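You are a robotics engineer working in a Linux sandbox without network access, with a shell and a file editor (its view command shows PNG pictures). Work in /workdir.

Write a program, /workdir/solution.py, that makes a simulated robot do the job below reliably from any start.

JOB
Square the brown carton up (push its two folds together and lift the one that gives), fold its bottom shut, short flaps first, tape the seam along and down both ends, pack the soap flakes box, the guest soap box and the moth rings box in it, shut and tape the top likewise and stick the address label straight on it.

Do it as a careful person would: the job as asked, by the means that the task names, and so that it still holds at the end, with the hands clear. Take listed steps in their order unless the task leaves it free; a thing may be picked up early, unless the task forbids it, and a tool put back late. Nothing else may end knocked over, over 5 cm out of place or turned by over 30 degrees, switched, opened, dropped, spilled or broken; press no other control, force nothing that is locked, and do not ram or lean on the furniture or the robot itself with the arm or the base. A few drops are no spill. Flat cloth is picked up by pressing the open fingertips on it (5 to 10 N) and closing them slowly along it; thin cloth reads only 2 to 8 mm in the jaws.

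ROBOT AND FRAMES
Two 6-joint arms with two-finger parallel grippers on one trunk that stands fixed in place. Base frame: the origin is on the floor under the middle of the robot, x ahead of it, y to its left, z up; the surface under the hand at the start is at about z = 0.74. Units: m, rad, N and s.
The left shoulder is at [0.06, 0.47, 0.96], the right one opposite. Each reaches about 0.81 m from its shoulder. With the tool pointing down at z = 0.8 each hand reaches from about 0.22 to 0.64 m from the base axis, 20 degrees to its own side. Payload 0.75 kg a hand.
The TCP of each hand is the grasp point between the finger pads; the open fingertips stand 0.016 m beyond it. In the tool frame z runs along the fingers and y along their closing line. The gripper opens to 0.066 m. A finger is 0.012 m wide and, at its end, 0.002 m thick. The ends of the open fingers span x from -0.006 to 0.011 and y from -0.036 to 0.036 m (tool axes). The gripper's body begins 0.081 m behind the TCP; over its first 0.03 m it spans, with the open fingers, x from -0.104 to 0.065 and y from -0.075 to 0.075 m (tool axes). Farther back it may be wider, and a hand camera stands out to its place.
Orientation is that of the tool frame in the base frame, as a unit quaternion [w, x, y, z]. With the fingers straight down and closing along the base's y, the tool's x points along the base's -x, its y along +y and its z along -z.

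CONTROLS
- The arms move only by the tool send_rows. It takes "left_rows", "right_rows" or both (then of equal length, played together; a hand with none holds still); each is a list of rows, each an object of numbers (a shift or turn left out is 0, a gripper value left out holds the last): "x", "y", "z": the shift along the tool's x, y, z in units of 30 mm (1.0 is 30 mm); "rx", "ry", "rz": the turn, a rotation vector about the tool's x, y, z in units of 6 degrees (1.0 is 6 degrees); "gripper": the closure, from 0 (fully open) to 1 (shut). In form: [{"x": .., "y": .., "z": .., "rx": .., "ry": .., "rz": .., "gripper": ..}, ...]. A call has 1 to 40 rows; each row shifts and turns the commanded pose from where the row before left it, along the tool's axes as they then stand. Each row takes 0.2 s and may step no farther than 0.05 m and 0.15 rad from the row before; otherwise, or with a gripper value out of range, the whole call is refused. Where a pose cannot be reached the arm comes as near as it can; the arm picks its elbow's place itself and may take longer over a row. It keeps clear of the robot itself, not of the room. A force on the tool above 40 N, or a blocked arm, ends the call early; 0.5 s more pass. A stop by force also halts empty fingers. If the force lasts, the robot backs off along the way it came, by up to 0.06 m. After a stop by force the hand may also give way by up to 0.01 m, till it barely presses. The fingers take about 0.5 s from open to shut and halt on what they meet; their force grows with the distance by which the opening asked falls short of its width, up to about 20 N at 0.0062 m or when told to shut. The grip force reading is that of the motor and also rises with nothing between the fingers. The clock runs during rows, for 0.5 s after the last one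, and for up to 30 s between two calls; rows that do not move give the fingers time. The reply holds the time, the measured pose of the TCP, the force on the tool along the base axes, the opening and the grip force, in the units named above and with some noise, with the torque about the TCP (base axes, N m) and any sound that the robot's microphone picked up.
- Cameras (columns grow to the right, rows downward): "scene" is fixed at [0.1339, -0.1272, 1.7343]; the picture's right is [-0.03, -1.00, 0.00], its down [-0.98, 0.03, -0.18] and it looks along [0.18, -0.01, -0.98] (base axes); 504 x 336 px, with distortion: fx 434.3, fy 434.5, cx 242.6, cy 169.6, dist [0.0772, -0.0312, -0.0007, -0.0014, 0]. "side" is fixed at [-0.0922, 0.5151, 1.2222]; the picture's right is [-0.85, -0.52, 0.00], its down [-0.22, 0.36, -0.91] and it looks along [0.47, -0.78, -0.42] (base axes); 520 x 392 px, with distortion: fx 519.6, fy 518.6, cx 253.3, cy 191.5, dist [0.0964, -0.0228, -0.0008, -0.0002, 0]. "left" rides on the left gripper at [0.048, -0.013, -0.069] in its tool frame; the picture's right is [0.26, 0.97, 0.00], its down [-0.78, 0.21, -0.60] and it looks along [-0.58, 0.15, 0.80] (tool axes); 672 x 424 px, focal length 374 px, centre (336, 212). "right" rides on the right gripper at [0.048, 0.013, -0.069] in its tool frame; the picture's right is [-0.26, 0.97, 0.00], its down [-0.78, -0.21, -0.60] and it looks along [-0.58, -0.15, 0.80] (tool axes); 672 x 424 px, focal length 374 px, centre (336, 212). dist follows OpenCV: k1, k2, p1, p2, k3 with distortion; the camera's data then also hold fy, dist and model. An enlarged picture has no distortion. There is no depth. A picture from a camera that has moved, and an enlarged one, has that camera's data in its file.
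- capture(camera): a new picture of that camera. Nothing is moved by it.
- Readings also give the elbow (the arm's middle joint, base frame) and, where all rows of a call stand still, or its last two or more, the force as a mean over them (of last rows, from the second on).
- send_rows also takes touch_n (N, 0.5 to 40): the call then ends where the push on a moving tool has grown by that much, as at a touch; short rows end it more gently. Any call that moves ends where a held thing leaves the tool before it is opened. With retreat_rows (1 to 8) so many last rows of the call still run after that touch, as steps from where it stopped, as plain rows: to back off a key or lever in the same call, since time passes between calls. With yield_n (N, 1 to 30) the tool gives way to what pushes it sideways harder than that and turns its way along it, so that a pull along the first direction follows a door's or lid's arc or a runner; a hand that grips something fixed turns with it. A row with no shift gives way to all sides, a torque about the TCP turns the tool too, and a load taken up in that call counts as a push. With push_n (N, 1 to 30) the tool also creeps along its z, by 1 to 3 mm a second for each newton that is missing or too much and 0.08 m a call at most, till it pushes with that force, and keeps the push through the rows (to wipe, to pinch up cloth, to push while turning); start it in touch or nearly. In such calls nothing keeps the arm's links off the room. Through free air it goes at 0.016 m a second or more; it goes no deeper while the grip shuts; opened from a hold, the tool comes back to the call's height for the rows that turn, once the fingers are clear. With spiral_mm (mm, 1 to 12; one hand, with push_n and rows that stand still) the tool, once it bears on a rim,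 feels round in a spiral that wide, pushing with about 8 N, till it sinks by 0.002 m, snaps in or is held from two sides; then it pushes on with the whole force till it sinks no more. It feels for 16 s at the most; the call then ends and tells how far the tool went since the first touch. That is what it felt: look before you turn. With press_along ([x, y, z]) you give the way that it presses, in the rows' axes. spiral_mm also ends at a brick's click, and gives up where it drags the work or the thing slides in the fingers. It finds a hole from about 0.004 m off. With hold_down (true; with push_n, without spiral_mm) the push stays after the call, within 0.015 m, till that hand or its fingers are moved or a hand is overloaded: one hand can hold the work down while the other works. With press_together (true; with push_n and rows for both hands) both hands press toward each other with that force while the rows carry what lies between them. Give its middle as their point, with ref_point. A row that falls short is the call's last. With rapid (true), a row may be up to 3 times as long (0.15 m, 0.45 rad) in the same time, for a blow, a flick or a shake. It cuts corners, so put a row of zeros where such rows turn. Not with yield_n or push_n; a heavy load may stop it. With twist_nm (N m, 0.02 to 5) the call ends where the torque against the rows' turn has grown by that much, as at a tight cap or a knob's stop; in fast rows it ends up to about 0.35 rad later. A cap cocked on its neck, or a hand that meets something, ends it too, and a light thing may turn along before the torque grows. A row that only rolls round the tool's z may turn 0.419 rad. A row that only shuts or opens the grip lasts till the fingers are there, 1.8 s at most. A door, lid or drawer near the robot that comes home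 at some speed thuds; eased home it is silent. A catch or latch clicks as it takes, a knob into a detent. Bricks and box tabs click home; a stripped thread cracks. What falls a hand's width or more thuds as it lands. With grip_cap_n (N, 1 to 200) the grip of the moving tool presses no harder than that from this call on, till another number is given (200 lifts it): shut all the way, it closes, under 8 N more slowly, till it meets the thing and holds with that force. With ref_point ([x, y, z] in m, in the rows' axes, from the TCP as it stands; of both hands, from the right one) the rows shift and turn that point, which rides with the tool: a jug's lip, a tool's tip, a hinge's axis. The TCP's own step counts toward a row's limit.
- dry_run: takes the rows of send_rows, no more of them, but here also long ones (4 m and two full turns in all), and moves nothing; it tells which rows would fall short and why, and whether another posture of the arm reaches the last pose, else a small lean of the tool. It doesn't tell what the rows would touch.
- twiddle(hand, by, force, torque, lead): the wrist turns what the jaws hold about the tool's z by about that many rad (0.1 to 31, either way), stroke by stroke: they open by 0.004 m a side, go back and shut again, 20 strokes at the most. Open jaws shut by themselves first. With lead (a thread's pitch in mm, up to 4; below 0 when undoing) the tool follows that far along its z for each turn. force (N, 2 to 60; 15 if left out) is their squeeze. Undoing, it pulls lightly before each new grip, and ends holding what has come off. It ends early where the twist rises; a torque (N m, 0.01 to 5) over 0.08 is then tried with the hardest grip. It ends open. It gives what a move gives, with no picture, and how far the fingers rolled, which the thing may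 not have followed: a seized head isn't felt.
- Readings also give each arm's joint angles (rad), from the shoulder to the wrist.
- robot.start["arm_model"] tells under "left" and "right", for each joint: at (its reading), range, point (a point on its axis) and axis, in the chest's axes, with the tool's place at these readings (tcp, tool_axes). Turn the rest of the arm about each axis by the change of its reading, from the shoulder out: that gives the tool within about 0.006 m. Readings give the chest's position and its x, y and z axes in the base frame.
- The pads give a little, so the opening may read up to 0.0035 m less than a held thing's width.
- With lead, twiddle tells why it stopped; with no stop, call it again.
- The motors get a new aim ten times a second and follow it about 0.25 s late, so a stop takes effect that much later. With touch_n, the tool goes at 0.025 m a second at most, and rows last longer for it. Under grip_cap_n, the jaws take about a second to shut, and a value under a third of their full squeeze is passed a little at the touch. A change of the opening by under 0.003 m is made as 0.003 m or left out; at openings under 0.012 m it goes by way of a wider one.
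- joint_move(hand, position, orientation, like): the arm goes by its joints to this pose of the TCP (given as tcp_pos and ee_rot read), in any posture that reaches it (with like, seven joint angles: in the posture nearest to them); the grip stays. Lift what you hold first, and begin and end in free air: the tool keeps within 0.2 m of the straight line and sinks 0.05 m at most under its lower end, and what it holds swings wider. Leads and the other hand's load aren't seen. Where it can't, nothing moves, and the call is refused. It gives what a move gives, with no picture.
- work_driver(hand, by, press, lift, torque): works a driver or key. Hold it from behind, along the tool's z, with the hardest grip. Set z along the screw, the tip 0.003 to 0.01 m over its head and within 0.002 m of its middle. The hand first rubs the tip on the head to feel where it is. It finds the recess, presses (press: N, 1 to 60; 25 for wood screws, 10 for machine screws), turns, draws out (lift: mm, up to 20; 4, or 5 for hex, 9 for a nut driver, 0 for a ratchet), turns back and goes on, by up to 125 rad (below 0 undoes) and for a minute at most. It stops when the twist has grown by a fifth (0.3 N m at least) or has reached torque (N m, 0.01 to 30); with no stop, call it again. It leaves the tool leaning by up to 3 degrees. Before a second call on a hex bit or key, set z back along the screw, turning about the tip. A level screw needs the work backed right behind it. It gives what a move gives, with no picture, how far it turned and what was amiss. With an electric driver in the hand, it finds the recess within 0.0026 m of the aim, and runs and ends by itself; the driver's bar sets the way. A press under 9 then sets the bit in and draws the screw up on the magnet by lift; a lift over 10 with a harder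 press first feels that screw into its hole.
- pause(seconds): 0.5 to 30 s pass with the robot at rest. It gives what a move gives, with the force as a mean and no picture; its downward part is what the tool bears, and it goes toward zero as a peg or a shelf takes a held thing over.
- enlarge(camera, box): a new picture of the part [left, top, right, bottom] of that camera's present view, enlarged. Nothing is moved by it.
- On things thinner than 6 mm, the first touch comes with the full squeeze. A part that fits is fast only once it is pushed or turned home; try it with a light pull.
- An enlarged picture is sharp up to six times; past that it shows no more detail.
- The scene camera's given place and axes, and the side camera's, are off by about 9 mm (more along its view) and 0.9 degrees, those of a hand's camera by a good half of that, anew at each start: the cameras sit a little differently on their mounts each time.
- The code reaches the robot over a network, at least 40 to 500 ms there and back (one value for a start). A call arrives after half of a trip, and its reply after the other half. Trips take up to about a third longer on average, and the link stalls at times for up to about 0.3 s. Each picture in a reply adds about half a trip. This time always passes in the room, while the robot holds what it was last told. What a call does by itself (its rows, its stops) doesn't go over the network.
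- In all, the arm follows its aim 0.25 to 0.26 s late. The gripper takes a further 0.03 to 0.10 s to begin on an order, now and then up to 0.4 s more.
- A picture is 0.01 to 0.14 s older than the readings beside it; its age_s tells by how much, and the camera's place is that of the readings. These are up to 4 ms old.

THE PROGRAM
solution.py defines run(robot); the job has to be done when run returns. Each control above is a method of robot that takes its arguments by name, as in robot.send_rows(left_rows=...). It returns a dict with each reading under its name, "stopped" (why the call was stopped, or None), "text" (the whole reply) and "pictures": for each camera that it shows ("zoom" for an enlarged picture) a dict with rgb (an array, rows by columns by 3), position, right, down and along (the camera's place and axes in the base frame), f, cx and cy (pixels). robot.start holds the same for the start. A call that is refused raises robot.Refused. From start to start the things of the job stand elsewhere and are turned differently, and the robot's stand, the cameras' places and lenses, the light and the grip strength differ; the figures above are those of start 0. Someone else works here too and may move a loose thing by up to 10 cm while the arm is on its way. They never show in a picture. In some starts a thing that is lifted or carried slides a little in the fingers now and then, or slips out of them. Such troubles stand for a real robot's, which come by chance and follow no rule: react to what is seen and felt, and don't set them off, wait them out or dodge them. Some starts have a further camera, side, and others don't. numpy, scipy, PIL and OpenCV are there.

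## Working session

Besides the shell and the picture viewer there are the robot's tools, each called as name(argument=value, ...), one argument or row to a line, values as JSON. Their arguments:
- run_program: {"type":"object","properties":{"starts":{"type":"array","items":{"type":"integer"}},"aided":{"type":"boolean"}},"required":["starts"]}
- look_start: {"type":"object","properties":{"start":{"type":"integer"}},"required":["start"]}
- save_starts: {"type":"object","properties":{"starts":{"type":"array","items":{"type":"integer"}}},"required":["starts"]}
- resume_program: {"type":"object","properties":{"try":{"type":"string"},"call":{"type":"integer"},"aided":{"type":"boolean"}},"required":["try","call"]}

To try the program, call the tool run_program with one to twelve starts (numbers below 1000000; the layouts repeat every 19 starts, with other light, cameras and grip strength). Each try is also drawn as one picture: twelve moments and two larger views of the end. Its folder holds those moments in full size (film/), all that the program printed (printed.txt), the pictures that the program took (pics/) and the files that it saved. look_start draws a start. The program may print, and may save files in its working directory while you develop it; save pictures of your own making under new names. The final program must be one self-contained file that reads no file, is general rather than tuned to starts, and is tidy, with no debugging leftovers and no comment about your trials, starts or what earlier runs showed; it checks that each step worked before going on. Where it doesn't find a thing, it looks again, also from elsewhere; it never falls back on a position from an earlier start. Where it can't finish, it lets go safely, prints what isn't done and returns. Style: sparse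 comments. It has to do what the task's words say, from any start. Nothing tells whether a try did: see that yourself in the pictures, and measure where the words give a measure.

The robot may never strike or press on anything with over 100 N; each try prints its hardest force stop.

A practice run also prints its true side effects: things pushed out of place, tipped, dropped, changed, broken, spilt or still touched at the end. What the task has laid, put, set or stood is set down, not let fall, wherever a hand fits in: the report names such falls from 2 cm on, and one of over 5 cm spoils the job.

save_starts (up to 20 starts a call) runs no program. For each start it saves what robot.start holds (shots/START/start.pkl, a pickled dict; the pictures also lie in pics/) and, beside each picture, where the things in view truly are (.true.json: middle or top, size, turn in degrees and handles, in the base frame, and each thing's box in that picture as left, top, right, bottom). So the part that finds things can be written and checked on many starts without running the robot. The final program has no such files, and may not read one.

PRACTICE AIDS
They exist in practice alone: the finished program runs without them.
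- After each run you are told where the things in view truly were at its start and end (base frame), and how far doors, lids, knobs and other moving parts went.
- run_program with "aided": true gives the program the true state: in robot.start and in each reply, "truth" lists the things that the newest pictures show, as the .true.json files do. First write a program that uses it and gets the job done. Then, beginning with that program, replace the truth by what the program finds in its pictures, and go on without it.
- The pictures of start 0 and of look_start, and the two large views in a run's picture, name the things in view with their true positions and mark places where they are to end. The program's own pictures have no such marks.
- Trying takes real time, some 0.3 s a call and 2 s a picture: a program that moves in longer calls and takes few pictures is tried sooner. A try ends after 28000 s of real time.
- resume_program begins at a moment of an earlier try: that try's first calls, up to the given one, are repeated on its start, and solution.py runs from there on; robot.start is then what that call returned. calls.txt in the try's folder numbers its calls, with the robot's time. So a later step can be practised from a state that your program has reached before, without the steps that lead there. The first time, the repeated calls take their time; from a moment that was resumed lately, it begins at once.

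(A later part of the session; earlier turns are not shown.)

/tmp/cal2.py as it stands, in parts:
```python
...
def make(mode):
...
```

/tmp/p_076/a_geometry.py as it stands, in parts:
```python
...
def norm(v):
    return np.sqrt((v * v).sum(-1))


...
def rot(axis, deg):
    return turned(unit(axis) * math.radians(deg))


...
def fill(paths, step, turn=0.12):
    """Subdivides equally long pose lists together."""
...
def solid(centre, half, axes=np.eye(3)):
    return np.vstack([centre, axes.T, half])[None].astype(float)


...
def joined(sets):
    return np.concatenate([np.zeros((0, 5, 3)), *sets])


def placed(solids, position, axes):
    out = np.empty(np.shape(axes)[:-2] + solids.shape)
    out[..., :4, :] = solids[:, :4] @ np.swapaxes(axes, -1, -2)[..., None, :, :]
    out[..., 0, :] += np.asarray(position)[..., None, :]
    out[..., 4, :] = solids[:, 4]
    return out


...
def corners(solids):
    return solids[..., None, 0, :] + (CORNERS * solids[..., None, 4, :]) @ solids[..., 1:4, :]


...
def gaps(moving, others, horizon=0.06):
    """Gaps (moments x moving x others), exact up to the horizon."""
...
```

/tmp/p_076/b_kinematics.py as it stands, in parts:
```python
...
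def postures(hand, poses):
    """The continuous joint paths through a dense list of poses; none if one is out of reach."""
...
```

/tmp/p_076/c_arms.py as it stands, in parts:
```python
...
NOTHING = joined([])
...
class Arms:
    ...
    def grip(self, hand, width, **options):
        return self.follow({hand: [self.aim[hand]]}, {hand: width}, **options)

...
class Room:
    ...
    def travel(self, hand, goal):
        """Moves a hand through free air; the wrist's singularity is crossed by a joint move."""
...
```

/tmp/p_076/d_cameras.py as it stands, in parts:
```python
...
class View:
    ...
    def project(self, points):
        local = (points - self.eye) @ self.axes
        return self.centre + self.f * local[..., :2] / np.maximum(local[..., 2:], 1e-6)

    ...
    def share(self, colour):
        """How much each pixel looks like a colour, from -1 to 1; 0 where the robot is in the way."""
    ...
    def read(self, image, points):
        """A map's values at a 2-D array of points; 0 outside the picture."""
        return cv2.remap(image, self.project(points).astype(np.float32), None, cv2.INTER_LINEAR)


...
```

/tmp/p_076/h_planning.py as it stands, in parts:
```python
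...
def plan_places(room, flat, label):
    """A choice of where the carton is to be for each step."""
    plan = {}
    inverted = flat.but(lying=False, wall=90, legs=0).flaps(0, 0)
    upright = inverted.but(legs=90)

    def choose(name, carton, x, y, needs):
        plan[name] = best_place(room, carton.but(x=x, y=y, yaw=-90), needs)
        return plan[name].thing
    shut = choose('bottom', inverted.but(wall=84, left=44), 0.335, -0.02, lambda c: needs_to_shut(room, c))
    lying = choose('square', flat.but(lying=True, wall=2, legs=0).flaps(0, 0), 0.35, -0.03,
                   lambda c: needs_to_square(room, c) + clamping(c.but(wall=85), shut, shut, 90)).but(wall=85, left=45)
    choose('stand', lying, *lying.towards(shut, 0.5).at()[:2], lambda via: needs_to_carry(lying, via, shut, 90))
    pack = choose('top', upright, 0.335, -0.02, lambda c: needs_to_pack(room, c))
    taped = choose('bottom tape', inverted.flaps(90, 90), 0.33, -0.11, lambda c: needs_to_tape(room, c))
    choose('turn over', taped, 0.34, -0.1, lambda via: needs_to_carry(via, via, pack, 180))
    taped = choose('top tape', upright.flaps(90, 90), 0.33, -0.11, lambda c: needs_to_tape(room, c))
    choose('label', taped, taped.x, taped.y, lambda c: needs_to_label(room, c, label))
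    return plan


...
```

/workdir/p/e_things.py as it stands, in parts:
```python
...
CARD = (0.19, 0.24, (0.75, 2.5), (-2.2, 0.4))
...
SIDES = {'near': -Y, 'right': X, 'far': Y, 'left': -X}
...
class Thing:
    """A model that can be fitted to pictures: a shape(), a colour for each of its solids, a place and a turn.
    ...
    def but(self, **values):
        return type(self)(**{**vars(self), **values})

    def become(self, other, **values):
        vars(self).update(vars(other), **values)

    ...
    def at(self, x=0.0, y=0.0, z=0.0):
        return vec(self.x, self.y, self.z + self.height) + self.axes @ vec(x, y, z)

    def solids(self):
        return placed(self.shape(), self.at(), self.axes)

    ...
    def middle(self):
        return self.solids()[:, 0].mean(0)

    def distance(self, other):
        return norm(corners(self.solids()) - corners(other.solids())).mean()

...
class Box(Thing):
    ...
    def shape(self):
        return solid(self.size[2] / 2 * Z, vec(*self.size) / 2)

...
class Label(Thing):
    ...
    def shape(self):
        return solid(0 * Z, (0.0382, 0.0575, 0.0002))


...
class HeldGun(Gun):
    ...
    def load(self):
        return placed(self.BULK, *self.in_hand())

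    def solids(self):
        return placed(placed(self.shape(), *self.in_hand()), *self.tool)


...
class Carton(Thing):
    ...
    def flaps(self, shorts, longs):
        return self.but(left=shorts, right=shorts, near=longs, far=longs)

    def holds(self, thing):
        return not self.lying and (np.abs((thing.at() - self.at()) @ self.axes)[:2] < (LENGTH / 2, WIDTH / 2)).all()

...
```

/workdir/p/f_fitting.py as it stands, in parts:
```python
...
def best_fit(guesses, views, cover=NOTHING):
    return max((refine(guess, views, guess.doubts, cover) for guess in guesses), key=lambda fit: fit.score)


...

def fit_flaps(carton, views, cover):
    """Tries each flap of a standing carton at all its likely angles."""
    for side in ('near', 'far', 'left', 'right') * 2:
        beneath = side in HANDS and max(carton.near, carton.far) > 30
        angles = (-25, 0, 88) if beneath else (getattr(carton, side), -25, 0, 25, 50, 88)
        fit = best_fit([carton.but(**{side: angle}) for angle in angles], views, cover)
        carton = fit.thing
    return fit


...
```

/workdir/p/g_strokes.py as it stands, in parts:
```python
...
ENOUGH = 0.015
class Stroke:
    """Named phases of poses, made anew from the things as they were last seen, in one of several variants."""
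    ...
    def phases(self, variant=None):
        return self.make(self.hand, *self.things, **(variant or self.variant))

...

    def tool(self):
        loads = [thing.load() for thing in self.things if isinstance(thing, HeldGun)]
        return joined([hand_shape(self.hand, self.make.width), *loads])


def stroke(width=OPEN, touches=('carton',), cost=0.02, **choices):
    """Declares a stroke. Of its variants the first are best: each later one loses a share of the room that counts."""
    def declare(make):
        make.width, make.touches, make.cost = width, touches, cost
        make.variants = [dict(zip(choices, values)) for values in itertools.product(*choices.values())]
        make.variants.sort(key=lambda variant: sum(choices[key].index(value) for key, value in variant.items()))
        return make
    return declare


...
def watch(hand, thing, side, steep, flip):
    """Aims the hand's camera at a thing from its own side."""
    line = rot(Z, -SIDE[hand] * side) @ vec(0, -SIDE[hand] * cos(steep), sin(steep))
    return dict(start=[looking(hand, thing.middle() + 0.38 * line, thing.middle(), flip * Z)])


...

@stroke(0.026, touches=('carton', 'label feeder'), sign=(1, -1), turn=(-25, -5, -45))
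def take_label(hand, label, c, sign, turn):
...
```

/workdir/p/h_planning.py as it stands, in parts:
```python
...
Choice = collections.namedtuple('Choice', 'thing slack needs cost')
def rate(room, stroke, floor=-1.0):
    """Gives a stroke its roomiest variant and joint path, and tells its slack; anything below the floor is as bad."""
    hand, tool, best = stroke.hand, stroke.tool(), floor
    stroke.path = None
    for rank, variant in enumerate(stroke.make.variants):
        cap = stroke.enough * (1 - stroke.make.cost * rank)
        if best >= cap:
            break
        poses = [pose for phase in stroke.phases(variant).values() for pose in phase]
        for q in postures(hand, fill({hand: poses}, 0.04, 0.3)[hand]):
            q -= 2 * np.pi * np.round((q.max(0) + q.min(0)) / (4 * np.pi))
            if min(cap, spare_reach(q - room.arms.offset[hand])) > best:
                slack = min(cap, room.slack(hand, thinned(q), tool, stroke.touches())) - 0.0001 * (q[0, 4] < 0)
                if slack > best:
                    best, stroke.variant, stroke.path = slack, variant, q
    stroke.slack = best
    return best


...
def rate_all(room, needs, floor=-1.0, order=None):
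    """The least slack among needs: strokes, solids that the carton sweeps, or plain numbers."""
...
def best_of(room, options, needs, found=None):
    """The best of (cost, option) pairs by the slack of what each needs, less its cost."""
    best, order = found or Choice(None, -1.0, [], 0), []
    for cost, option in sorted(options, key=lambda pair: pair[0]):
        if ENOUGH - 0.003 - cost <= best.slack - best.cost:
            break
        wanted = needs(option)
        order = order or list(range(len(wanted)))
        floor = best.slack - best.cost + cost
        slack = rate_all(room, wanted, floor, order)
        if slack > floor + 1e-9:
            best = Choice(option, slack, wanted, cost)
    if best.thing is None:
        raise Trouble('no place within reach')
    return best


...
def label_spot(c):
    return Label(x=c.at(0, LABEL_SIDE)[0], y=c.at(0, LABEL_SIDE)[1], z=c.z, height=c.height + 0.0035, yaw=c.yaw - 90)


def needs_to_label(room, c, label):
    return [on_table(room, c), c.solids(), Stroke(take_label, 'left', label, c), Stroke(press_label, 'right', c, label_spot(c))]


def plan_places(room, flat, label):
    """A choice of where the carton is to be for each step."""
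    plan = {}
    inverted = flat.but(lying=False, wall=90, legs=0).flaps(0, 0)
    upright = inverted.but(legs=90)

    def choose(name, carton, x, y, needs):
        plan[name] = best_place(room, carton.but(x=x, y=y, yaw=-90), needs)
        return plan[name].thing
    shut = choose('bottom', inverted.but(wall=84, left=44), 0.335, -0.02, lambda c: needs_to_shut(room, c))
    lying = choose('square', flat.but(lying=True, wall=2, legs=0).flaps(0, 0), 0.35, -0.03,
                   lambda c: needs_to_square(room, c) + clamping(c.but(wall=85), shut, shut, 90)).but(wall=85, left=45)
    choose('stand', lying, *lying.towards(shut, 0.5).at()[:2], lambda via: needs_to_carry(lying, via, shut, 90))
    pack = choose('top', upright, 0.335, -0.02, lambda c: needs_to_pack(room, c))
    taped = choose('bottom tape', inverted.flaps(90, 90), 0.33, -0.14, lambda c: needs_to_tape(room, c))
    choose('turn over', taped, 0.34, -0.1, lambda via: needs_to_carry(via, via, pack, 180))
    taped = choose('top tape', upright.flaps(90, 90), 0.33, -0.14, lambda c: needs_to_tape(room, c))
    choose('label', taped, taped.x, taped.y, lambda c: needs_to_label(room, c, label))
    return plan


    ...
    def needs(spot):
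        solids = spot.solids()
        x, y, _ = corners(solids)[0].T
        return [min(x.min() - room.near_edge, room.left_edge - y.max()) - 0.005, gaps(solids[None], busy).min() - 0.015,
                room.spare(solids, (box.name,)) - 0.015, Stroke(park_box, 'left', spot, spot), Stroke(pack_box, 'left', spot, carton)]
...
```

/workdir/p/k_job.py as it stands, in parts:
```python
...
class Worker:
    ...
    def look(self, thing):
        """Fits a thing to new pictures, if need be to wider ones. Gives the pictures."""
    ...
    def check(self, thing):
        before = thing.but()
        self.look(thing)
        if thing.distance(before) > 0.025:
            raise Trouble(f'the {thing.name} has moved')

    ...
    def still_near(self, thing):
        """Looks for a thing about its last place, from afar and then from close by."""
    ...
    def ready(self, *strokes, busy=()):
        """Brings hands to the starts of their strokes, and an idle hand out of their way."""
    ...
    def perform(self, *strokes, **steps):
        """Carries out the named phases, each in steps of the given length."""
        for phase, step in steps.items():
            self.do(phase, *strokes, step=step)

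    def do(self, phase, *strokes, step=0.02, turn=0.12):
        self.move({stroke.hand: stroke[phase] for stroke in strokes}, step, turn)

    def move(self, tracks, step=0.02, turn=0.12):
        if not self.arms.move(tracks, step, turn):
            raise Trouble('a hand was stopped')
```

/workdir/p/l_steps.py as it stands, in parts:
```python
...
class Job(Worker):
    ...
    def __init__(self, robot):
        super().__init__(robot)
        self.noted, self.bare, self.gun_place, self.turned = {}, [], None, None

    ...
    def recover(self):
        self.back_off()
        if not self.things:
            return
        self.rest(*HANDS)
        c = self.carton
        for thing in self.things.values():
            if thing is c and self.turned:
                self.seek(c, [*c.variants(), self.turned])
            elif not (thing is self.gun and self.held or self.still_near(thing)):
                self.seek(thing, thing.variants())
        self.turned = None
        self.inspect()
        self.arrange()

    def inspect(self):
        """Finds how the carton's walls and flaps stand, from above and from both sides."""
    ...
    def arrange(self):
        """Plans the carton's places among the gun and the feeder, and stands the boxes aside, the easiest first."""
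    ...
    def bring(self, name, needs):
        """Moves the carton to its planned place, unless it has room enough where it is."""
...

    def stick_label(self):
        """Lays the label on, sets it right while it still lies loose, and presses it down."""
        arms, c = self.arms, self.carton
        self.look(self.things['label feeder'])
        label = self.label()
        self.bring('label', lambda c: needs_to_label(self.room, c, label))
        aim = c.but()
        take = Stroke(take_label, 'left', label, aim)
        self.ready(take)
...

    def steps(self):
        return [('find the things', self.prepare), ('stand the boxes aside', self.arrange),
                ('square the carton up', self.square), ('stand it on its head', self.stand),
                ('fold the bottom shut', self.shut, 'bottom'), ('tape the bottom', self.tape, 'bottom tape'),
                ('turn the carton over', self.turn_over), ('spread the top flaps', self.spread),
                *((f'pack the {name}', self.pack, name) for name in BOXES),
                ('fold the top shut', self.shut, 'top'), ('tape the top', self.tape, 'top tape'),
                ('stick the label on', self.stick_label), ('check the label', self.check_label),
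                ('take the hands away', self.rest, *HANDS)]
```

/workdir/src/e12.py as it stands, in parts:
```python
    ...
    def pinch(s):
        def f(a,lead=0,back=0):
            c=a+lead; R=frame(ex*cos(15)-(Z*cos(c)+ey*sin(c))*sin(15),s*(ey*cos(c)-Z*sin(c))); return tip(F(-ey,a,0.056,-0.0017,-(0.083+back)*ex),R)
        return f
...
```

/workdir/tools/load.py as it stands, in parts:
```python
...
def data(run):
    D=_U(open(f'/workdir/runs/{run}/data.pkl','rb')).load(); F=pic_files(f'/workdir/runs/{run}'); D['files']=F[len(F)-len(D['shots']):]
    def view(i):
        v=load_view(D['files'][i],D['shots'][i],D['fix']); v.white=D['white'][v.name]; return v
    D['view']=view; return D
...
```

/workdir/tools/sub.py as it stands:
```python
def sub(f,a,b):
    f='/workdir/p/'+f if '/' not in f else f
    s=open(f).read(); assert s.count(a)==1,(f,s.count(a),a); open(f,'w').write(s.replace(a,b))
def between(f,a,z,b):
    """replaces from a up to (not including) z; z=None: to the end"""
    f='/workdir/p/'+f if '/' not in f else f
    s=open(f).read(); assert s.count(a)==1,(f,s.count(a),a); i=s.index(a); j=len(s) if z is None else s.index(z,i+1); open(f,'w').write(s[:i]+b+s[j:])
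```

```bash
cd /workdir && export OMP_NUM_THREADS=1; python - <<'E'
exec(open('/workdir/tools/sub.py').read())
sub('h_planning.py',"inverted.flaps(90, 90), 0.33, -0.11,","inverted.flaps(90, 90), 0.33, -0.14,")
sub('h_planning.py',"upright.flaps(90, 90), 0.33, -0.11,","upright.flaps(90, 90), 0.33, -0.14,")
E
sed -n '/STEP 13/,$p' runs/078_start7/log.txt | cut -c1-190 | head -70; sed -n '/STEP 13/,$p' runs/078_start5/log.txt | cut -c1-170 | head -60
```

```text
694 STEP 13 stick the label on clock 1355 real 2411
698 LOOK#76 label feeder 541,12,-70.7 -> 541,11,-70.9 share 0.92 slr | T [0.561, 0.022, 0.777] -71.0 t0
699    to take_label send_ L[2, -3, -1] w25.5
700    to take_label send_ L[0, 0, 2] w25.5
701    to take_label joint L[1, -1, 2] w25.5
702    to take_label send_ L[0, -2, 4] w25.5
702 READY take_label left {'sign': 1, 'turn': -25} 15
705 LOOK#77 carton 355,-108,-90.7 w93 n89 r90 f92 l90 -> 355,-107,-90.6 w92 n89 r90 f92 l90 share 0.87 sr | T [0.428, -0.104, 0.79] -90.0 t90 w87/87 F90 R90 B90 L90
709 LOOK#78 address label 541,11,-70.9 -> 541,11,-70.8 share 0.93 slr | T [0.536, 0.014, 0.815] -71.0 t0
710    take_label.near send_ L[3, -6, 0] w25.5
710 STOP send_rows stopped in row 6 (left hand): the force on the tool passed its limit at 40 N (the readings are from after the stop); the commanded pose is now the measured one []
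710 NOTE take_label.near a hand was stopped; trying again
711    recover joint L[0, 2, 0] w25.5
712    recover send_ L[0, 1, -5] w25.5
713    recover send_ L[0, -1, -3] w25.5
714    recover joint L[0, -2, -2] w25.5
715    recover send_ L[0, 0, -5] w25.5
716    recover send_ R[1, 0, -5] w66.0
724    to watch send_ L[-1, 0, -3] w65.5
725    to watch send_ L[-3, 5, 0] w65.5
725 READY watch left {'side': 0, 'steep': 48, 'flip': 1} 15
726    to watch send_ R[2, 1, 3] w66.0
726 READY watch right {'side': 0, 'steep': 48, 'flip': 1} 15
730 LOOK#79 carton 374,-131,-91.9 w92 n89 r90 f93 l90 -> 375,-132,-91.9 w92 n88 r90 f92 l90 share 0.89 slr | T [0.448, -0.129, 0.79] -92.0 t90 w87/87 F90 R90 B90 L90
730 RECOVERED cart 375,-132,-91.9 w92 n89 r90 f88 l90 T [0.448, -0.129, 0.79] -92.0 t90 w87/87 F90 R90 B90 L90; labe 541,12,-70.5 T [0.561, 0.022, 0.777] -71.0 t0; tape 290,-638,-11.9 T -;
734 LOOK#80 label feeder 541,12,-70.5 -> 542,11,-70.8 share 0.84 slr | T [0.561, 0.022, 0.777] -71.0 t0
735    to take_label send_ L[-7, 8, -3] w25.5
736    to take_label send_ L[2, -1, 3] w25.5
737    to take_label joint L[1, -1, 2] w25.5
738    to take_label send_ L[0, -1, 1] w25.5
738 READY take_label left {'sign': 1, 'turn': -25} 15
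742 LOOK#81 carton 375,-132,-91.9 w92 n89 r90 f88 l90 -> 375,-131,-91.9 w92 n90 r90 f92 l90 share 0.90 slr | T [0.448, -0.129, 0.79] -92.0 t90 w87/? F90 R90 B90 L90
746 LOOK#82 address label 542,11,-70.8 -> 541,11,-70.9 share 0.84 slr | T [0.536, 0.014, 0.815] -71.0 t0
747    take_label.near send_ L[-5, 10, 7] w25.5
751 LOOK#83 address label 541,11,-70.9 -> 541,11,-70.8 share 0.87 slr | T [0.536, 0.014, 0.815] -71.0 t0
752    take_label.around send_ L[-13, 9, 12] w25.5
753    take_label.around send_ L[-8, 7, 10] w0.0
754    take_label.peel send_ L[4, -7, -5] w0.0
755    take_label.go send_ L[-7, 7, 2] w0.0
758 LOOK#84 carton 375,-131,-91.9 w92 n90 r90 f92 l90 -> 400,-149,-97.6 w92 n92 r90 f90 l90 share 0.88 sr | T [0.473, -0.155, 0.79] -97.0 t90 w87/87 F90 R90 B90 L90
759    take_label.go send_ L[-12, 11, 1] w0.0
760    take_label.lay send_ L[-8, 8, 3] w0.0
767 LOOK#85 address label 370,-145,-187.6 -> 422,-48,-197.6 share 0.11 slrsl | T [0.536, 0.014, 0.815] -71.0 t0
767 NOTE take_label.lay the address label is not to be seen; trying again
768    recover send_ L[-2, 0, -5] w0.0
769    recover send_ L[9, -4, -3] w0.0
770    recover joint L[9, -4, -1] w0.0
771    recover send_ L[6, 1, 5] w0.0
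772    recover send_ R[0, -1, -5] w66.0
780    to watch send_ L[4, 1, 2] w65.8
781    to watch send_ L[-8, 11, -5] w65.8
781 READY watch left {'side': 0, 'steep': 48, 'flip': 1} 15
782    to watch send_ R[1, 0, 4] w66.0
782 READY watch right {'side': 0, 'steep': 48, 'flip': 1} 15
786 LOOK#86 carton 400,-149,-97.6 w92 n92 r90 f90 l90 -> 400,-150,-97.8 w92 n89 r90 f88 l90 share 0.91 slr | T [0.473, -0.155, 0.79] -97.0 t90 w87/87 F90 R90 B90 L90
786 RECOVERED cart 400,-150,-97.8 w92 n56 r89 f88 l88 T [0.473, -0.155, 0.79] -97.0 t90 w87/87 F90 R90 B90 L90; labe 541,12,-70.5 T [0.561, 0.022, 0.777] -71.0 t0; tape 290,-637,-11.9 T -;
790 LOOK#87 label feeder 541,12,-70.5 -> 542,12,-70.7 share 0.81 slr | T [0.561, 0.022, 0.777] -71.0 t0
791    to carry send_ L[1, -3, 1] w65.8
792    to carry joint L[3, -4, -2] w65.8
793    to carry send_ L[6, -5, -3] w65.8
794    to carry send_ R[2, 1, 2] w66.0
794 READY carry left {'twist': 36, 'tilt': 14, 'sign': -1} 6 carry right {'twist': -18, 'tilt': 7, 'sign': -1} 15
796 LOOK#88 carton 400,-150,-97.8 w92 n56 r89 f88 l88 -> 400,-149,-97.7 w92 n57 r89 f86 l88 share 0.92 s | T [0.473, -0.155, 0.79] -97.0 t90 w87/87 F90 R90 B90 L90
797    carry.near send_ L[-6, 6, 4] w65.8 R[-4, -1, 4] w66.0
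798    carry.clamp send_ L[-3, 14, 5] w66.0 R[-10, -13, 6] w66.0
799    carry.clamp send_ L[-3, 16, 5] w66.0 R[-10, -14, 8] w66.0
800    carry.clamp send_ L[-2, 17, 5] w66.0 R[-10, -16, 8] w66.0
801    carry.clamp send_ L[-3, 21, 6] w66.0 R[-10, -15, 8] w66.0
802    carry.lift send_ L[11, 6, -8] w65.8 R[0, -11, -12] w66.0
803    carry.go send_ L[7, 11, -7] w65.8 R[-3, -16, -6] w66.0
759 STEP 13 stick the label on clock 1565 real 2572
762 LOOK#81 label feeder 484,165,-85.2 -> 484,165,-85.5 share 0.87 sr | T [0.513, 0.17, 0.777] -85.0 t0
763    to carry send_ L[1, -2, 3] w66.0
764    to carry joint L[1, -2, 3] w66.0
765    to carry send_ L[1, -1, 3] w66.0
766    to carry send_ R[0, 2, 2] w65.6
767    to carry joint R[0, 1, 2] w65.6
768    to carry send_ R[1, 0, 2] w65.6
768 READY carry left {'twist': 18, 'tilt': 14, 'sign': -1} 10 carry right {'twist': 18, 'tilt': 7, 'sign': -1} 13
770 LOOK#82 carton 353,-114,-91.3 w91 n90 r92 f89 l87 -> 353,-114,-91.3 w91 n88 r92 f88 l87 share 0.94 s | T [0.437, -0.112, 0.79] -91.0 t90 w89/89 F90 R90 B90 L90
771    carry.near send_ L[-4, 5, 4] w66.0 R[-4, -1, 5] w65.6
772    carry.clamp send_ L[-8, 20, 8] w65.8 R[-4, -16, 5] w65.3
773    carry.clamp send_ L[-10, 23, 8] w65.8 R[-6, -19, 6] w65.3
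774    carry.clamp send_ L[-7, 23, 10] w65.8 R[-6, -21, 8] w65.3
775    carry.clamp send_ L[-8, 27, 10] w65.8 R[-5, -23, 7] w65.3
776    carry.lift send_ L[7, 8, -12] w66.0 R[4, -12, -9] w65.6
777    carry.go send_ L[7, 11, -10] w66.0 R[4, -15, -9] w65.6
778    carry.lower send_ L[-7, 28, 10] w66.0 R[-6, -28, 9] w65.3
779    carry.free send_ L[3, -4, -7] w66.0 R[-4, 1, 5] w65.6
780    carry.away send_ L[3, -3, -6] w66.0 R[5, 1, -6] w65.6
782 LOOK#83 carton 330,-110,-90.0 w91 n90 r92 f89 l87 -> 333,-110,-91.6 w91 n88 r92 f87 l87 share 0.92 s | T [0.416, -0.108, 0.79] -91.0 t90 w89/89 F90 R90 B90 L90
783    to take_label send_ L[4, -3, -6] w26.0
784    to take_label send_ L[1, -2, 3] w26.0
784 READY take_label left {'sign': 1, 'turn': -45} 14
787 LOOK#84 carton 333,-110,-91.6 w91 n88 r92 f87 l87 -> 333,-110,-91.7 w91 n90 r92 f86 l87 share 0.94 sl | T [0.416, -0.108, 0.79] -91.0 t90 w89/89 F90 R90 B90 L90
790 LOOK#85 address label 484,165,-85.5 -> 485,165,-85.2 share 0.94 sl | T [0.487, 0.167, 0.815] -85.0 t0
791    take_label.near send_ L[-2, 3, 7] w26.0
794 LOOK#86 address label 485,165,-85.2 -> 484,165,-85.2 share 0.88 sl | T [0.487, 0.167, 0.815] -85.0 t0
795    take_label.around send_ L[-4, 4, 5] w26.0
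796    take_label.around send_ L[-7, 5, 6] w0.0
797    take_label.peel send_ L[3, -4, -9] w0.0
798    take_label.go send_ L[-10, 10, 2] w0.0
800 LOOK#87 carton 333,-110,-91.7 w91 n90 r92 f86 l87 -> 333,-110,-91.6 w91 n90 r92 f86 l87 share 0.91 s | T [0.416, -0.108, 0.79] -91.0 t90 w89/89 F90 R90 B90 L90
801    take_label.go send_ L[-10, 10, 1] w0.0
802    take_label.lay send_ L[0, -1, 2] w0.0
805 LOOK#88 address label 303,-109,-181.6 -> 307,-108,-183.2 share 0.72 sl | T [0.312, -0.11, 0.853] 179.0 t12
806    to press_label send_ R[0, 0, -2] w39.6
807    to press_label send_ R[2, -2, -5] w39.6
808    to press_label joint R[0, 1, -6] w39.6
809    to press_label send_ R[4, 3, -2] w39.6
809 READY press_label right {'sign': 1, 'lean': 25} 15
810    press_label.above 0 send_ R[-2, -2, 3] w39.6
811    press_label.press 0 send_ R[-2, -4, 15] w39.8
812    press_label.press 0 send_ L[-2, 2, 2] w5.9
813    take_label.out send_ L[10, -10, -4] w5.9
814    take_label.away send_ L[9, -8, -3] w5.9
815    press_label.lift 0 send_ R[0, 0, -5] w39.6
816    press_label.above 1 send_ R[-4, -6, 0] w39.6
817    press_label.press 1 send_ R[0, -6, 16] w40.0
818    press_label.lift 1 send_ R[-1, 0, -6] w39.6
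819    press_label.above 2 send_ R[-4, -6, 0] w39.6
820    press_label.press 2 send_ R[-1, -3, 13] w40.0
821    press_label.lift 2 send_ R[0, -1, -5] w39.6
822    press_label.above 3 send_ R[-4, -6, 0] w39.6
823    press_label.press 3 send_ R[-2, -3, 11] w39.6
824    press_label.lift 3 send_ R[1, 2, -5] w39.6
825    press_label.away send_ R[6, 5, -1] w39.6
825 STEP 14 check the label clock 1691 real 2725
826    to watch send_ L[-1, 0, -2] w66.0
827    to watch send_ L[1, 1, -3] w66.0
```

```bash
cd /workdir && cat p/i_survey.py; sed -n '/^class Eyes/,$p' p/d_cameras.py; sed -n '/^class View/,/^def /p' p/d_cameras.py
```

```text
# ---------------------------------------------------------------- finding things

TABLE_TOP = (0.001, 0.001, (0, 1), (-0.6, 0.3))
CELL = 0.005


def table_grid(z):
    return np.stack(np.meshgrid(np.arange(0.1, 0.8, CELL), np.arange(-0.9, 0.9, CELL), [z], indexing='ij'), -1)[:, :, 0]


def nearest_views(thing, views, count):
    """The views that show most of a thing, the steep and close ones first."""
    points = corners(thing.solids()).reshape(-1, 3)

    def worth(view):
        pixels, line = view.project(points), view.eye - points.mean(0)
        seen = (~view.covered[tuple(pixels[view.inside(pixels)].astype(int).T[::-1])]).sum() / len(points)
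        return seen ** 2 * unit(line)[2] ** 2 * min(view.f / norm(line), 900)
    return sorted(views, key=worth)[-count:]


def find(variants, views, turn, cover=NOTHING):
    """Looks anywhere on the table for a thing, in any of some variants. Gives the best fit."""
    points = corners(variants[0].solids()).reshape(-1, 3)
    grid, window = table_grid(points[:, 2].max() - 0.005), int(np.ptp(points[:, :2], axis=0).min() / CELL)
    likely = grid[..., 0] > 0.18
    for colour in set(variants[0].colours):
        shares = np.array([view.read(view.share(colour), grid) for view in views])
        likely = likely * cv2.blur(np.maximum(shares, 0).sum(0) / (np.abs(shares).sum(0) + 0.5), (window, window))
    best = Fit(variants[0], 0.0, 0.0)
    for _ in range(4):
        spot = grid[np.unravel_index(likely.argmax(), likely.shape)]
        likely[norm(grid - spot) < 0.08] = 0
        for thing in variants:
            x, y, _ = spot + thing.at() - thing.middle()
            guess = thing.but(x=x, y=y)
            guess = search(guess, nearest_views(guess, views, 4), 0.06, turn, cover)[0]
            best = max(best, refine(guess, nearest_views(guess, views, 6), guess.doubts, cover), key=lambda fit: fit.share)
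        if best.share > 0.55:
            break
    return best


def table_edges(views, solids):
    """How near to the robot and how far to its left the table is seen to reach."""
    grid = table_grid(TABLE)
    shares = np.array([view.read(cv2.blur(view.share(TABLE_TOP), (7, 7)), grid) for view in views])
    local = np.einsum('xyki,kji->xykj', grid[:, :, None] - solids[:, 0], solids[:, 1:4])
    free = (np.abs(local) > solids[:, 4] + 0.03).any(3).all(2)
    on, seen = (shares.max(0) > 0.5) & free, (np.abs(shares).max(0) > 0.5) & free
    x, y = grid[:, 0, 0], grid[0, :, 1]
    across, ahead = (y > -0.45) & (y < 0.35), (x > 0.27) & (x < 0.6)
    off_rows = on[:, across].sum(1) < 0.45 * seen[:, across].sum(1)
    off_columns = on[ahead].sum(0) <= 0.45 * seen[ahead].sum(0)
    return x[off_rows & (x < 0.33)].max(initial=0.17) + CELL, y[off_columns & (y > 0.3)].min(initial=0.7)


def leaflet_solids(points):
    """The leaning leaflet from the points that lie on one slope, as wide as they allow; None if there are too few."""
    points, lean, best = points[(points[:, 0] > 0.42) & (points[:, 2] > TABLE + 0.02)], 30, (25, None, None)
    for yaw in sweep(-35, 35, 0.5):
        axes = rot(Z, yaw) @ rot(Y, lean)
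        depth = (points - TABLE * Z) @ axes[:, 0]
        close = np.abs(depth[:, None] - depth) < 0.004
        if close.sum(1).max(initial=0) > best[0]:
            best = close.sum(1).max(), axes, points[close[close.sum(1).argmax()]]
    if best[1] is None:
        return None
    local = (best[2] - TABLE * Z) @ best[1]
    depth, (low, high) = np.median(local[:, 0]), np.percentile(local[:, 1], [1, 99])
    foot = depth * sin(lean) / cos(lean)
    return placed(block((depth, min(high - 0.42, low), foot), (depth + 0.12, max(low + 0.42, high), foot + 0.31)), TABLE * Z, best[1])


def survey(views, points):
    """All the things of the job by name, the leaflet's solids and the table's edges."""
    wanted = [([Carton(yaw=-90)], 45), ([Feeder(yaw=-90)], 45), ([Gun(yaw=yaw) for yaw in (0, -35, 35)], 25)]
    wanted += [([Box(name=name, size=size, colours=[colour])], 90) for name, (size, colour) in BOXES.items()]
    things = {}
    for variants, turn in wanted:
        thing, share, _ = find(variants, views, turn)
        things[thing.name] = thing
        if share < 0.4:
            raise Trouble(f'the {thing.name} was not found')
    close = [view for view in views if view.name in HANDS]
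    level = np.median([refine(thing, nearest_views(thing, close, 10), dict(PLACE, z=0.006)).thing.z
                       for thing in things.values() if not isinstance(thing, (Carton, Gun))])
    for thing in things.values():
        thing.become(refine(thing.but(z=level), nearest_views(thing, views, 8), PLACE).thing)
    leaflet = leaflet_solids(points)
    if leaflet is None:
        raise Trouble('the leaflet was not found')
    return things, leaflet, table_edges(views, joined(thing.bulk() for thing in things.values()))


class Eyes:
    """Takes pictures and hands them out as calibrated views."""

    def __init__(self, arms):
        self.arms = arms
        pictures = arms.robot.start['pictures']
        self.fixed = {name: {key: value for key, value in picture.items() if key != 'rgb'} | {'shape': picture['rgb'].shape}
                      for name, picture in pictures.items() if name in ('scene', 'side')}
        self.fix = {name: np.zeros(12 if name in HANDS else 6) for name in (*HANDS, *self.fixed)}
        self.white = dict.fromkeys(self.fix)

    def stated(self, name):
        data = self.fixed[name]
        return np.array(data['position']), frame(np.array(data['along']), np.array(data['down']))

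    def take(self, name, box=None):
        arms = self.arms
        if box is None:
            picture = arms.robot.capture(camera=name)['pictures'][name]
        else:
            picture = arms.robot.enlarge(camera=name, box=[int(round(side)) for side in box])['pictures']['zoom']
        given = arms.read_joints(name) if name in HANDS else self.stated(name)
        return View(name, picture, given, self.fix[name], joined(arms.shape(hand) for hand in HANDS), self.white[name])

    def quarters(self, name):
        height, width = self.fixed[name]['shape'][:2]
        return [self.take(name, vec(u, v, u + 0.54, v + 0.54) * [width, height, width, height])
                for u in (0, 0.46) for v in (0, 0.46)]

    def around(self, name, points):
        """A fixed camera's picture, enlarged on some points; None if they are out of its sight."""
        data = self.fixed[name]
        eye, axes = camera_pose(name, self.stated(name), self.fix[name])
        local = (np.reshape(points, (-1, 3)) - eye) @ axes
        size = vec(*data['shape'][1::-1])
        pixels = data['f'] * local[:, :2] / local[:, 2:] + [data['cx'], data['cy']]
        low, high = np.maximum(pixels.min(0), 0), np.minimum(pixels.max(0), size)
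        if local[:, 2].min() < 0.05 or (high - low).min() < 8:
            return None
        extent = size * np.clip(1.06 * ((high - low) / size).max(), 1 / 6, 0.98)
        corner = np.clip((low + high - extent) / 2, 0, size - extent)
        return self.take(name, [*corner, *(corner + extent)])


class View:
    """An undistorted picture with its camera's pose and the robot's shape at that moment."""

    def __init__(self, name, picture, given, fix, robot_shape, white):
        self.name, self.given, self.robot_shape, self.white, self.maps = name, given, robot_shape, white, {}
        self.rgb, self.f, self.centre = picture['rgb'], picture['f'], vec(picture['cx'], picture['cy']) - 0.5
        self.size = vec(*self.rgb.shape[1::-1])
        self.eye, self.axes = camera_pose(name, given, fix)

    def project(self, points):
        local = (points - self.eye) @ self.axes
        return self.centre + self.f * local[..., :2] / np.maximum(local[..., 2:], 1e-6)

    def rays(self, pixels):
        return unit(np.insert((pixels - self.centre) / self.f, 2, 1, axis=-1) @ self.axes.T)

    def at_height(self, pixels, z):
        rays = self.rays(pixels)
        return self.eye + rays * (z - self.eye[2]) / rays[..., 2:]

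    def inside(self, pixels, border=2):
        return ((pixels > border) & (pixels < self.size - 1 - border)).all(-1)

    def tints(self):
        return cv2.GaussianBlur(tints(self.rgb), (0, 0), 0.8) - self.white

    def covered(self):
        mask = np.zeros(self.rgb.shape[:2], np.uint8)
        for points in corners(grown(self.robot_shape, 0.003)):
            depth = (points - self.eye) @ self.axes[:, 2]
            if depth.min() > 0.005:
                cv2.fillConvexPoly(mask, cv2.convexHull(self.project(points).astype(np.int32)), 1)
        return mask > 0

    def share(self, colour):
        """How much each pixel looks like a colour, from -1 to 1; 0 where the robot is in the way."""
        if colour not in self.maps:
            hue, (weakest, strongest), (darkest, lightest) = np.float32(colour[:2]), colour[2], colour[3]
            tint, light = self.tints[..., :2], self.tints[..., 2]
            strength = np.clip(tint @ hue / (hue @ hue), weakest, strongest)[..., None]
            off = norm(tint - strength * hue) / (0.045 + 0.12 * norm(hue) * strength[..., 0])
            off += np.abs(light - np.clip(light, darkest, lightest)) / 0.08
            self.maps[colour] = np.where(self.covered, 0, 2 * np.exp(-0.5 * off ** 2) - 1).astype(np.float32)
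        return self.maps[colour]

    def read(self, image, points):
        """A map's values at a 2-D array of points; 0 outside the picture."""
        return cv2.remap(image, self.project(points).astype(np.float32), None, cv2.INTER_LINEAR)


def features(view):
```

```bash
cd /workdir && sed -n '/STEP 13/,$p' runs/078_start7/log.txt | cut -c1-190 | tail -32; grep -n "^def gaps" -A28 p/a_geometry.py; grep -n "^def joined" -A4 p/a_geometry.py; grep -n "^def placed" -A8 p/a_geometry.py
```

```text
861    take_label.peel send_ L[5, -8, -6] w0.0
862    take_label.go send_ L[-9, 9, 1] w0.0
865 LOOK#97 carton 373,-136,-95.0 w92 n89 r91 f94 l88 -> 395,-149,-102.6 w92 n90 r91 f95 l88 share 0.91 sr | T [0.467, -0.162, 0.79] -103.0 t90 w87/87 F90 R90 B90 L90
865 NOTE take_label.go the left hand cannot reach where it has to go; trying again
866    recover send_ L[9, -5, -2] w0.0
867    recover joint L[11, -4, 1] w0.0
868    recover send_ L[6, 1, 4] w0.0
869    recover send_ R[0, 0, -4] w66.0
877    to watch send_ L[2, 2, 1] w65.8
878    to watch send_ L[-8, 10, -4] w65.8
878 READY watch left {'side': 0, 'steep': 48, 'flip': 1} 15
879    to watch send_ R[0, 0, 4] w66.0
879 READY watch right {'side': 0, 'steep': 48, 'flip': 1} 15
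883 LOOK#98 carton 395,-149,-102.7 w92 n90 r91 f95 l88 -> 395,-150,-102.8 w92 n88 r91 f96 l87 share 0.87 slr | T [0.467, -0.162, 0.79] -103.0 t90 w87/87 F90 R90 B90 L90
883 RECOVERED cart 395,-150,-102.8 w92 n88 r92 f100 l90 T [0.467, -0.162, 0.79] -103.0 t90 w87/87 F90 R90 B90 L90; labe 541,12,-70.5 T [0.561, 0.022, 0.777] -71.0 t0; tape 291,-637,-11.8 T -
887 LOOK#99 label feeder 541,12,-70.5 -> 542,12,-70.8 share 0.78 slr | T [0.561, 0.022, 0.777] -71.0 t0
887 FAILED to watch ^^^^^^^^^^^^^
  File "solution.py", line 2043, in attempt
    return step(*arguments)
  File "solution.py", line 2420, in stick_label
    self.bring('label', lambda c: needs_to_label(self.room, c, label))
    ~~~~~~~~~~^^^^^^^^^^^^^^^^^^^^^^^^^^^^^^^^^^^^^^^^^^^^^^^^^^^^^^^^
  File "solution.py", line 2147, in bring
    way = best_of(room, ways, lambda way: needs_to_shift(room, *way, c, target)).needs
          ~~~~~~~^^^^^^^^^^^^^^^^^^^^^^^^^^^^^^^^^^^^^^^^^^^^^^^^^^^^^^^^^^^^^^^
  File "solution.py", line 1627, in best_of
    slack = rate_all(room, wanted, floor, order)
  File "solution.py", line 1609, in rate_all
    need = needs[i]
           ~~~~~^^^
IndexError: list index out of range

156:def gaps(moving, others, horizon=0.06):
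157-    """Gaps (moments x moving x others), exact up to the horizon."""
158-    others = np.broadcast_to(others, moving.shape[:1] + others.shape[-3:])
159-    n, k = others.shape[:2]
160-    local = moving[:, :, 0] @ others[:, :, 1:4].reshape(n, 3 * k, 3).transpose(0, 2, 1)
161-    origin = np.einsum('nkij,nkj->nki', others[:, :, 1:4], others[:, :, 0])
162-    beyond = np.abs(local.reshape(n, moving.shape[1], k, 3) - origin[:, None]) - others[:, None, :, 4]
163-    out = norm(np.maximum(beyond, 0)) - norm(moving[:, :, 4])[..., None]
164-    n, m, k = np.nonzero(out < horizon)
165-    out[n, m, k] = np.maximum(out[n, m, k], separation(moving[n, m], others[n, k]))
166-    return np.minimum(out, horizon)
167-
168-
169-def cast(eye, points, solids):
170-    """Rays from an eye through points: the first solid hit (-1: none), its face's normal, and how far past the point."""
171-    start = np.einsum('kij,kj->ki', solids[:, 1:4], eye - solids[:, 0])
172-    ray = (unit(points - eye) @ solids[:, 1:4].reshape(-1, 3).T).reshape(len(points), len(solids), 3) + 1e-12
173-    middle, half = -start / ray, solids[:, 4] / np.abs(ray)
174-    near = middle - half
175-    enter = near.max(2)
176-    enter[(enter > (middle + half).min(2)) | (enter < 0)] = 9
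177-    n, first = np.arange(len(points)), enter.argmin(1)
178-    normal = solids[first, 1 + near[n, first].argmax(1)]
179-    return np.where(enter[n, first] < 9, first, -1), normal, enter[n, first] - norm(points - eye)
180-
181-
117:def joined(sets):
118-    return np.concatenate([np.zeros((0, 5, 3)), *sets])
119-
120-
121-def placed(solids, position, axes):
121:def placed(solids, position, axes):
122-    out = np.empty(np.shape(axes)[:-2] + solids.shape)
123-    out[..., :4, :] = solids[:, :4] @ np.swapaxes(axes, -1, -2)[..., None, :, :]
124-    out[..., 0, :] += np.asarray(position)[..., None, :]
125-    out[..., 4, :] = solids[:, 4]
126-    return out
127-
128-
129-def seen_from(solids, position, axes):
```

```bash
cd /workdir && export OMP_NUM_THREADS=1; python - <<'E'
exec(open('/workdir/tools/sub.py').read())
sub('h_planning.py','''    best, order = found or Choice(None, -1.0, [], 0), []
''','''    best, orders = found or Choice(None, -1.0, [], 0), {}
''')
sub('h_planning.py','''        wanted = needs(option)
        order = order or list(range(len(wanted)))
        floor = best.slack - best.cost + cost
        slack = rate_all(room, wanted, floor, order)
''','''        wanted, floor = needs(option), best.slack - best.cost + cost
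        slack = rate_all(room, wanted, floor, orders.setdefault(len(wanted), list(range(len(wanted)))))
''')
sub('h_planning.py','''        poses = [pose for phase in stroke.phases(variant).values() for pose in phase]
        for q in postures(hand, fill({hand: poses}, 0.04, 0.3)[hand]):
''','''        phases = stroke.phases(variant)
        poses, cap = [pose for phase in phases.values() for pose in phase], min(cap, stroke.kept_apart(phases))
        for q in postures(hand, fill({hand: poses}, 0.04, 0.3)[hand]):
''')
sub('g_strokes.py','''    def tool(self):
''','''    def kept_apart(self, phases):
        """The room between the hand and the stroke's carton in the phases that must not touch it."""
        cartons = (thing.solids() for thing in self.things if isinstance(thing, Carton))
        hands = [placed(self.tool(), *pose) for name in self.make.apart for pose in phases[name]]
        return gaps(np.array(hands), joined(cartons)).min() - 0.008 if hands else ENOUGH

    def tool(self):
''')
sub('g_strokes.py',"touches=('carton',), cost=0.02, **choices):","touches=('carton',), apart=(), cost=0.02, **choices):")
sub('g_strokes.py',"make.width, make.touches, make.cost = width, touches, cost","make.width, make.touches, make.apart, make.cost = width, touches, apart, cost")
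sub('g_strokes.py',"@stroke(0.026, touches=('carton', 'label feeder'), sign=(1, -1), turn=(-25, -5, -45))",
 "@stroke(0.026, touches=('carton', 'label feeder'), apart=('start', 'near', 'around', 'peel'), sign=(1, -1), turn=(-25, -45, -5))")
between('l_steps.py','    def stick_label(self):','    def steps(self):','''    def peel_label(self):
        arms, c = self.arms, self.carton
        self.pinch, arms.load['left'] = None, NOTHING
        self.look(self.things['label feeder'])
        label = self.label()
        self.bring('label', lambda c: needs_to_label(self.room, c, label))
        take = Stroke(take_label, 'left', label, c.but())
        self.ready(take)
        self.check(c)
        self.check(label)
        self.do('near', take)
        self.check(label)
        self.do('around', take, step=0.008)
        arms.grip('left', 0)
        self.pinch, arms.load['left'] = take, solid(0.055 * Z, (0.05, 0.002, 0.05))
        self.perform(take, peel=0.008, go=0.02)

    def lay_label(self):
        """Lays the label's far end on the carton, and sets it right while it still lies loose. Gives its place."""
        c, take, aim = self.carton, self.pinch, self.pinch.things[1]
        self.look(c)
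        aim.become(c)
        spot, seen = label_spot(c), label_spot(c)
        for last in (False, False, True):
            self.move({'left': take['go'][-1:]})
            self.do('lay', take, step=0.008)
            self.look(seen)
            if last or seen.distance(spot) < 0.01 and abs(seen.yaw - spot.yaw) < 2.5:
                return seen
            aim.yaw += spot.yaw - seen.yaw
            aim.x, aim.y = (spot.at() + rot(Z, spot.yaw - seen.yaw) @ (aim.at() - seen.at()))[:2]
            seen.become(spot)

    def find_label(self):
        self.watch(self.carton)
        self.look(self.carton)
        seen = label_spot(self.carton)
        self.look(seen)
        return seen

    def stick_label(self):
        arms = self.arms
        if not self.pinch or self.still_near(self.label()):
            self.peel_label()
        elif len(arms.load['left']):
            self.room.travel('left', self.pinch.path[-1])
        press = Stroke(press_label, 'right', self.carton, self.lay_label() if len(arms.load['left']) else self.find_label())
        self.ready(press, busy=['left'] * len(arms.load['left']))
        for i in range(4):
            self.perform(press, **{f'above {i}': 0.015, f'press {i}': 0.004})
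            if len(arms.load['left']):
                arms.grip('left', 0.007)
                arms.load['left'] = NOTHING
                self.perform(self.pinch, out=0.005, away=0.02)
            self.do(f'lift {i}', press, step=0.008)
        self.do('away', press)

    def check_label(self):
        c, seen = self.carton, self.find_label()
        if abs(seen.yaw - label_spot(c).yaw) > 6 or not all(c.holds(Thing(x=x, y=y)) for x, y, _ in corners(seen.solids())[0]):
            raise RuntimeError('it is not straight on the carton')

''')
sub('l_steps.py',"self.noted, self.bare, self.gun_place, self.turned = {}, [], None, None","self.noted, self.bare, self.gun_place, self.turned, self.pinch = {}, [], None, None, None")
sub('l_steps.py',"        for thing in self.things.values():\n            if thing is c and self.turned:","        for thing in [c] if self.pinch else self.things.values():\n            if thing is c and self.turned:")
sub('l_steps.py','''        self.turned = None
        self.inspect()
        self.arrange()
''','''        self.turned = None
        if self.bare or min(c.near, c.far) < 75:
            self.inspect()
        self.arrange()
''')
sub('f_fitting.py','''def fit_flaps(carton, views, cover):''','''def overlap(carton, views):
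    """How many square centimetres of the carton's outline are filled with its colour, less those that are not."""
    total = 0
    for view in views:
        mask = np.zeros(view.rgb.shape[:2], np.uint8)
        for points in corners(carton.solids()):
            cv2.fillConvexPoly(mask, cv2.convexHull(view.project(points).astype(np.int32)), 1)
        total += view.share(CARD)[mask > 0].sum() * (100 * norm(carton.middle() - view.eye) / view.f) ** 2
    return total


def fit_flaps(carton, views, cover):''')
E
cat > /tmp/t11.py <<'E'
exec(open('/workdir/tools/load.py').read())
import os
def tr(T,c):
    end='top' if c.legs else 'bottom'; g=lambda k:T.get(f'brown carton {k} {end} flap',{}).get('now',np.nan)
    return dict(near=g('back' if c.legs else 'front'),far=g('front' if c.legs else 'back'),left=g('left'),right=g('right'))
res=[]
for run in sys.argv[1:]:
    D=data(run)
    for i,(n,tag,before,after,fit,T,ids) in enumerate(D['looks']):
        if tag=='to watch' and isinstance(after,Carton) and not after.lying and len(ids)==3 and min(after.near,after.far)<80:
            V=[D['view'](k) for k in ids]; cover=fit[4]; t=tr(T,after); c=after.but(**{k:v for k,v in t.items() if v==v})
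            for side in SIDES:
                rows=[]
                for a in (getattr(c,side),-25,0,25,50,88):
                    f=best_fit([c.but(**{side:a})],V,cover); rows.append((getattr(f.thing,side),f.score,overlap(f.thing,V)))
                res.append((run,i,side,t,np.array(rows)))
pickle.dump(res,open('/tmp/flaps.pkl','wb')); print(len(res))
E
time python /tmp/t11.py 078_start{1,2,3,5,6,7,8,10,11,12} 2>&1 | tail -5; python - <<'E'
import pickle,numpy as np
res=pickle.load(open('/tmp/flaps.pkl','rb'))
for w in (0,0.25,0.5,1,2):
    M=[]
    for run,i,side,t,R in res:
        if t[side]!=t[side]: continue
        ok=np.abs(R[:,0]-t[side])<14; S=R[:,1]+w*R[:,2]
        if side in('left','right') and max(t['near'],t['far'])>30: keep=np.array([1,1,1,0,0,1],bool); ok,S=ok[keep],S[keep]
        if ok.any() and (~ok).any(): M.append((S[ok].max()-S[~ok].max(),run[9:],i,side,t[side]))
    M.sort(); print(w,len(M),[(round(m,1),a,b,c,d) for m,a,b,c,d in M[:7]])
E
```

```text
132
0 132 [(np.float64(-4.5), '11', 77, 'left', 3.5), (np.float64(-3.0), '11', 74, 'left', 3.5), (np.float64(-1.5), '11', 67, 'left', -26.3), (np.float64(-1.5), '11', 75, 'left', 3.5), (np.float64(0.0), '11', 76, 'left', 3.5), (np.float64(15.0), '5', 45, 'right', -24.1), (np.float64(19.0), '2', 56, 'left', -24.7)]
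0.25 132 [(np.float64(11.1), '11', 77, 'left', 3.5), (np.float64(12.6), '11', 74, 'left', 3.5), (np.float64(14.2), '11', 75, 'left', 3.5), (np.float64(15.4), '11', 76, 'left', 3.5), (np.float64(23.1), '11', 74, 'right', 57.6), (np.float64(24.2), '11', 67, 'left', -26.3), (np.float64(26.7), '11', 75, 'right', 57.6)]
0.5 132 [(np.float64(21.8), '11', 74, 'right', 57.6), (np.float64(25.9), '11', 75, 'right', 57.6), (np.float64(26.8), '11', 77, 'left', 3.5), (np.float64(27.7), '11', 76, 'right', 57.6), (np.float64(28.1), '11', 74, 'left', 3.5), (np.float64(29.6), '11', 76, 'left', 3.5), (np.float64(29.8), '11', 75, 'left', 3.5)]
1 132 [(np.float64(19.0), '11', 74, 'right', 57.6), (np.float64(24.3), '11', 75, 'right', 57.6), (np.float64(24.9), '11', 76, 'right', 57.6), (np.float64(28.2), '11', 77, 'right', 57.6), (np.float64(46.7), '11', 76, 'left', 3.5), (np.float64(49.0), '12', 130, 'far', 90.1), (np.float64(50.0), '11', 75, 'left', 3.5)]
2 132 [(np.float64(13.6), '11', 74, 'right', 57.6), (np.float64(19.3), '11', 76, 'right', 57.6), (np.float64(21.0), '11', 75, 'right', 57.6), (np.float64(23.4), '11', 77, 'right', 57.6), (np.float64(67.8), '2', 62, 'far', 42.1), (np.float64(69.3), '3', 67, 'far', 43.2), (np.float64(70.2), '5', 66, 'far', 42.6)]
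real	0m53.926s
user	0m53.306s
sys	0m0.240s
```

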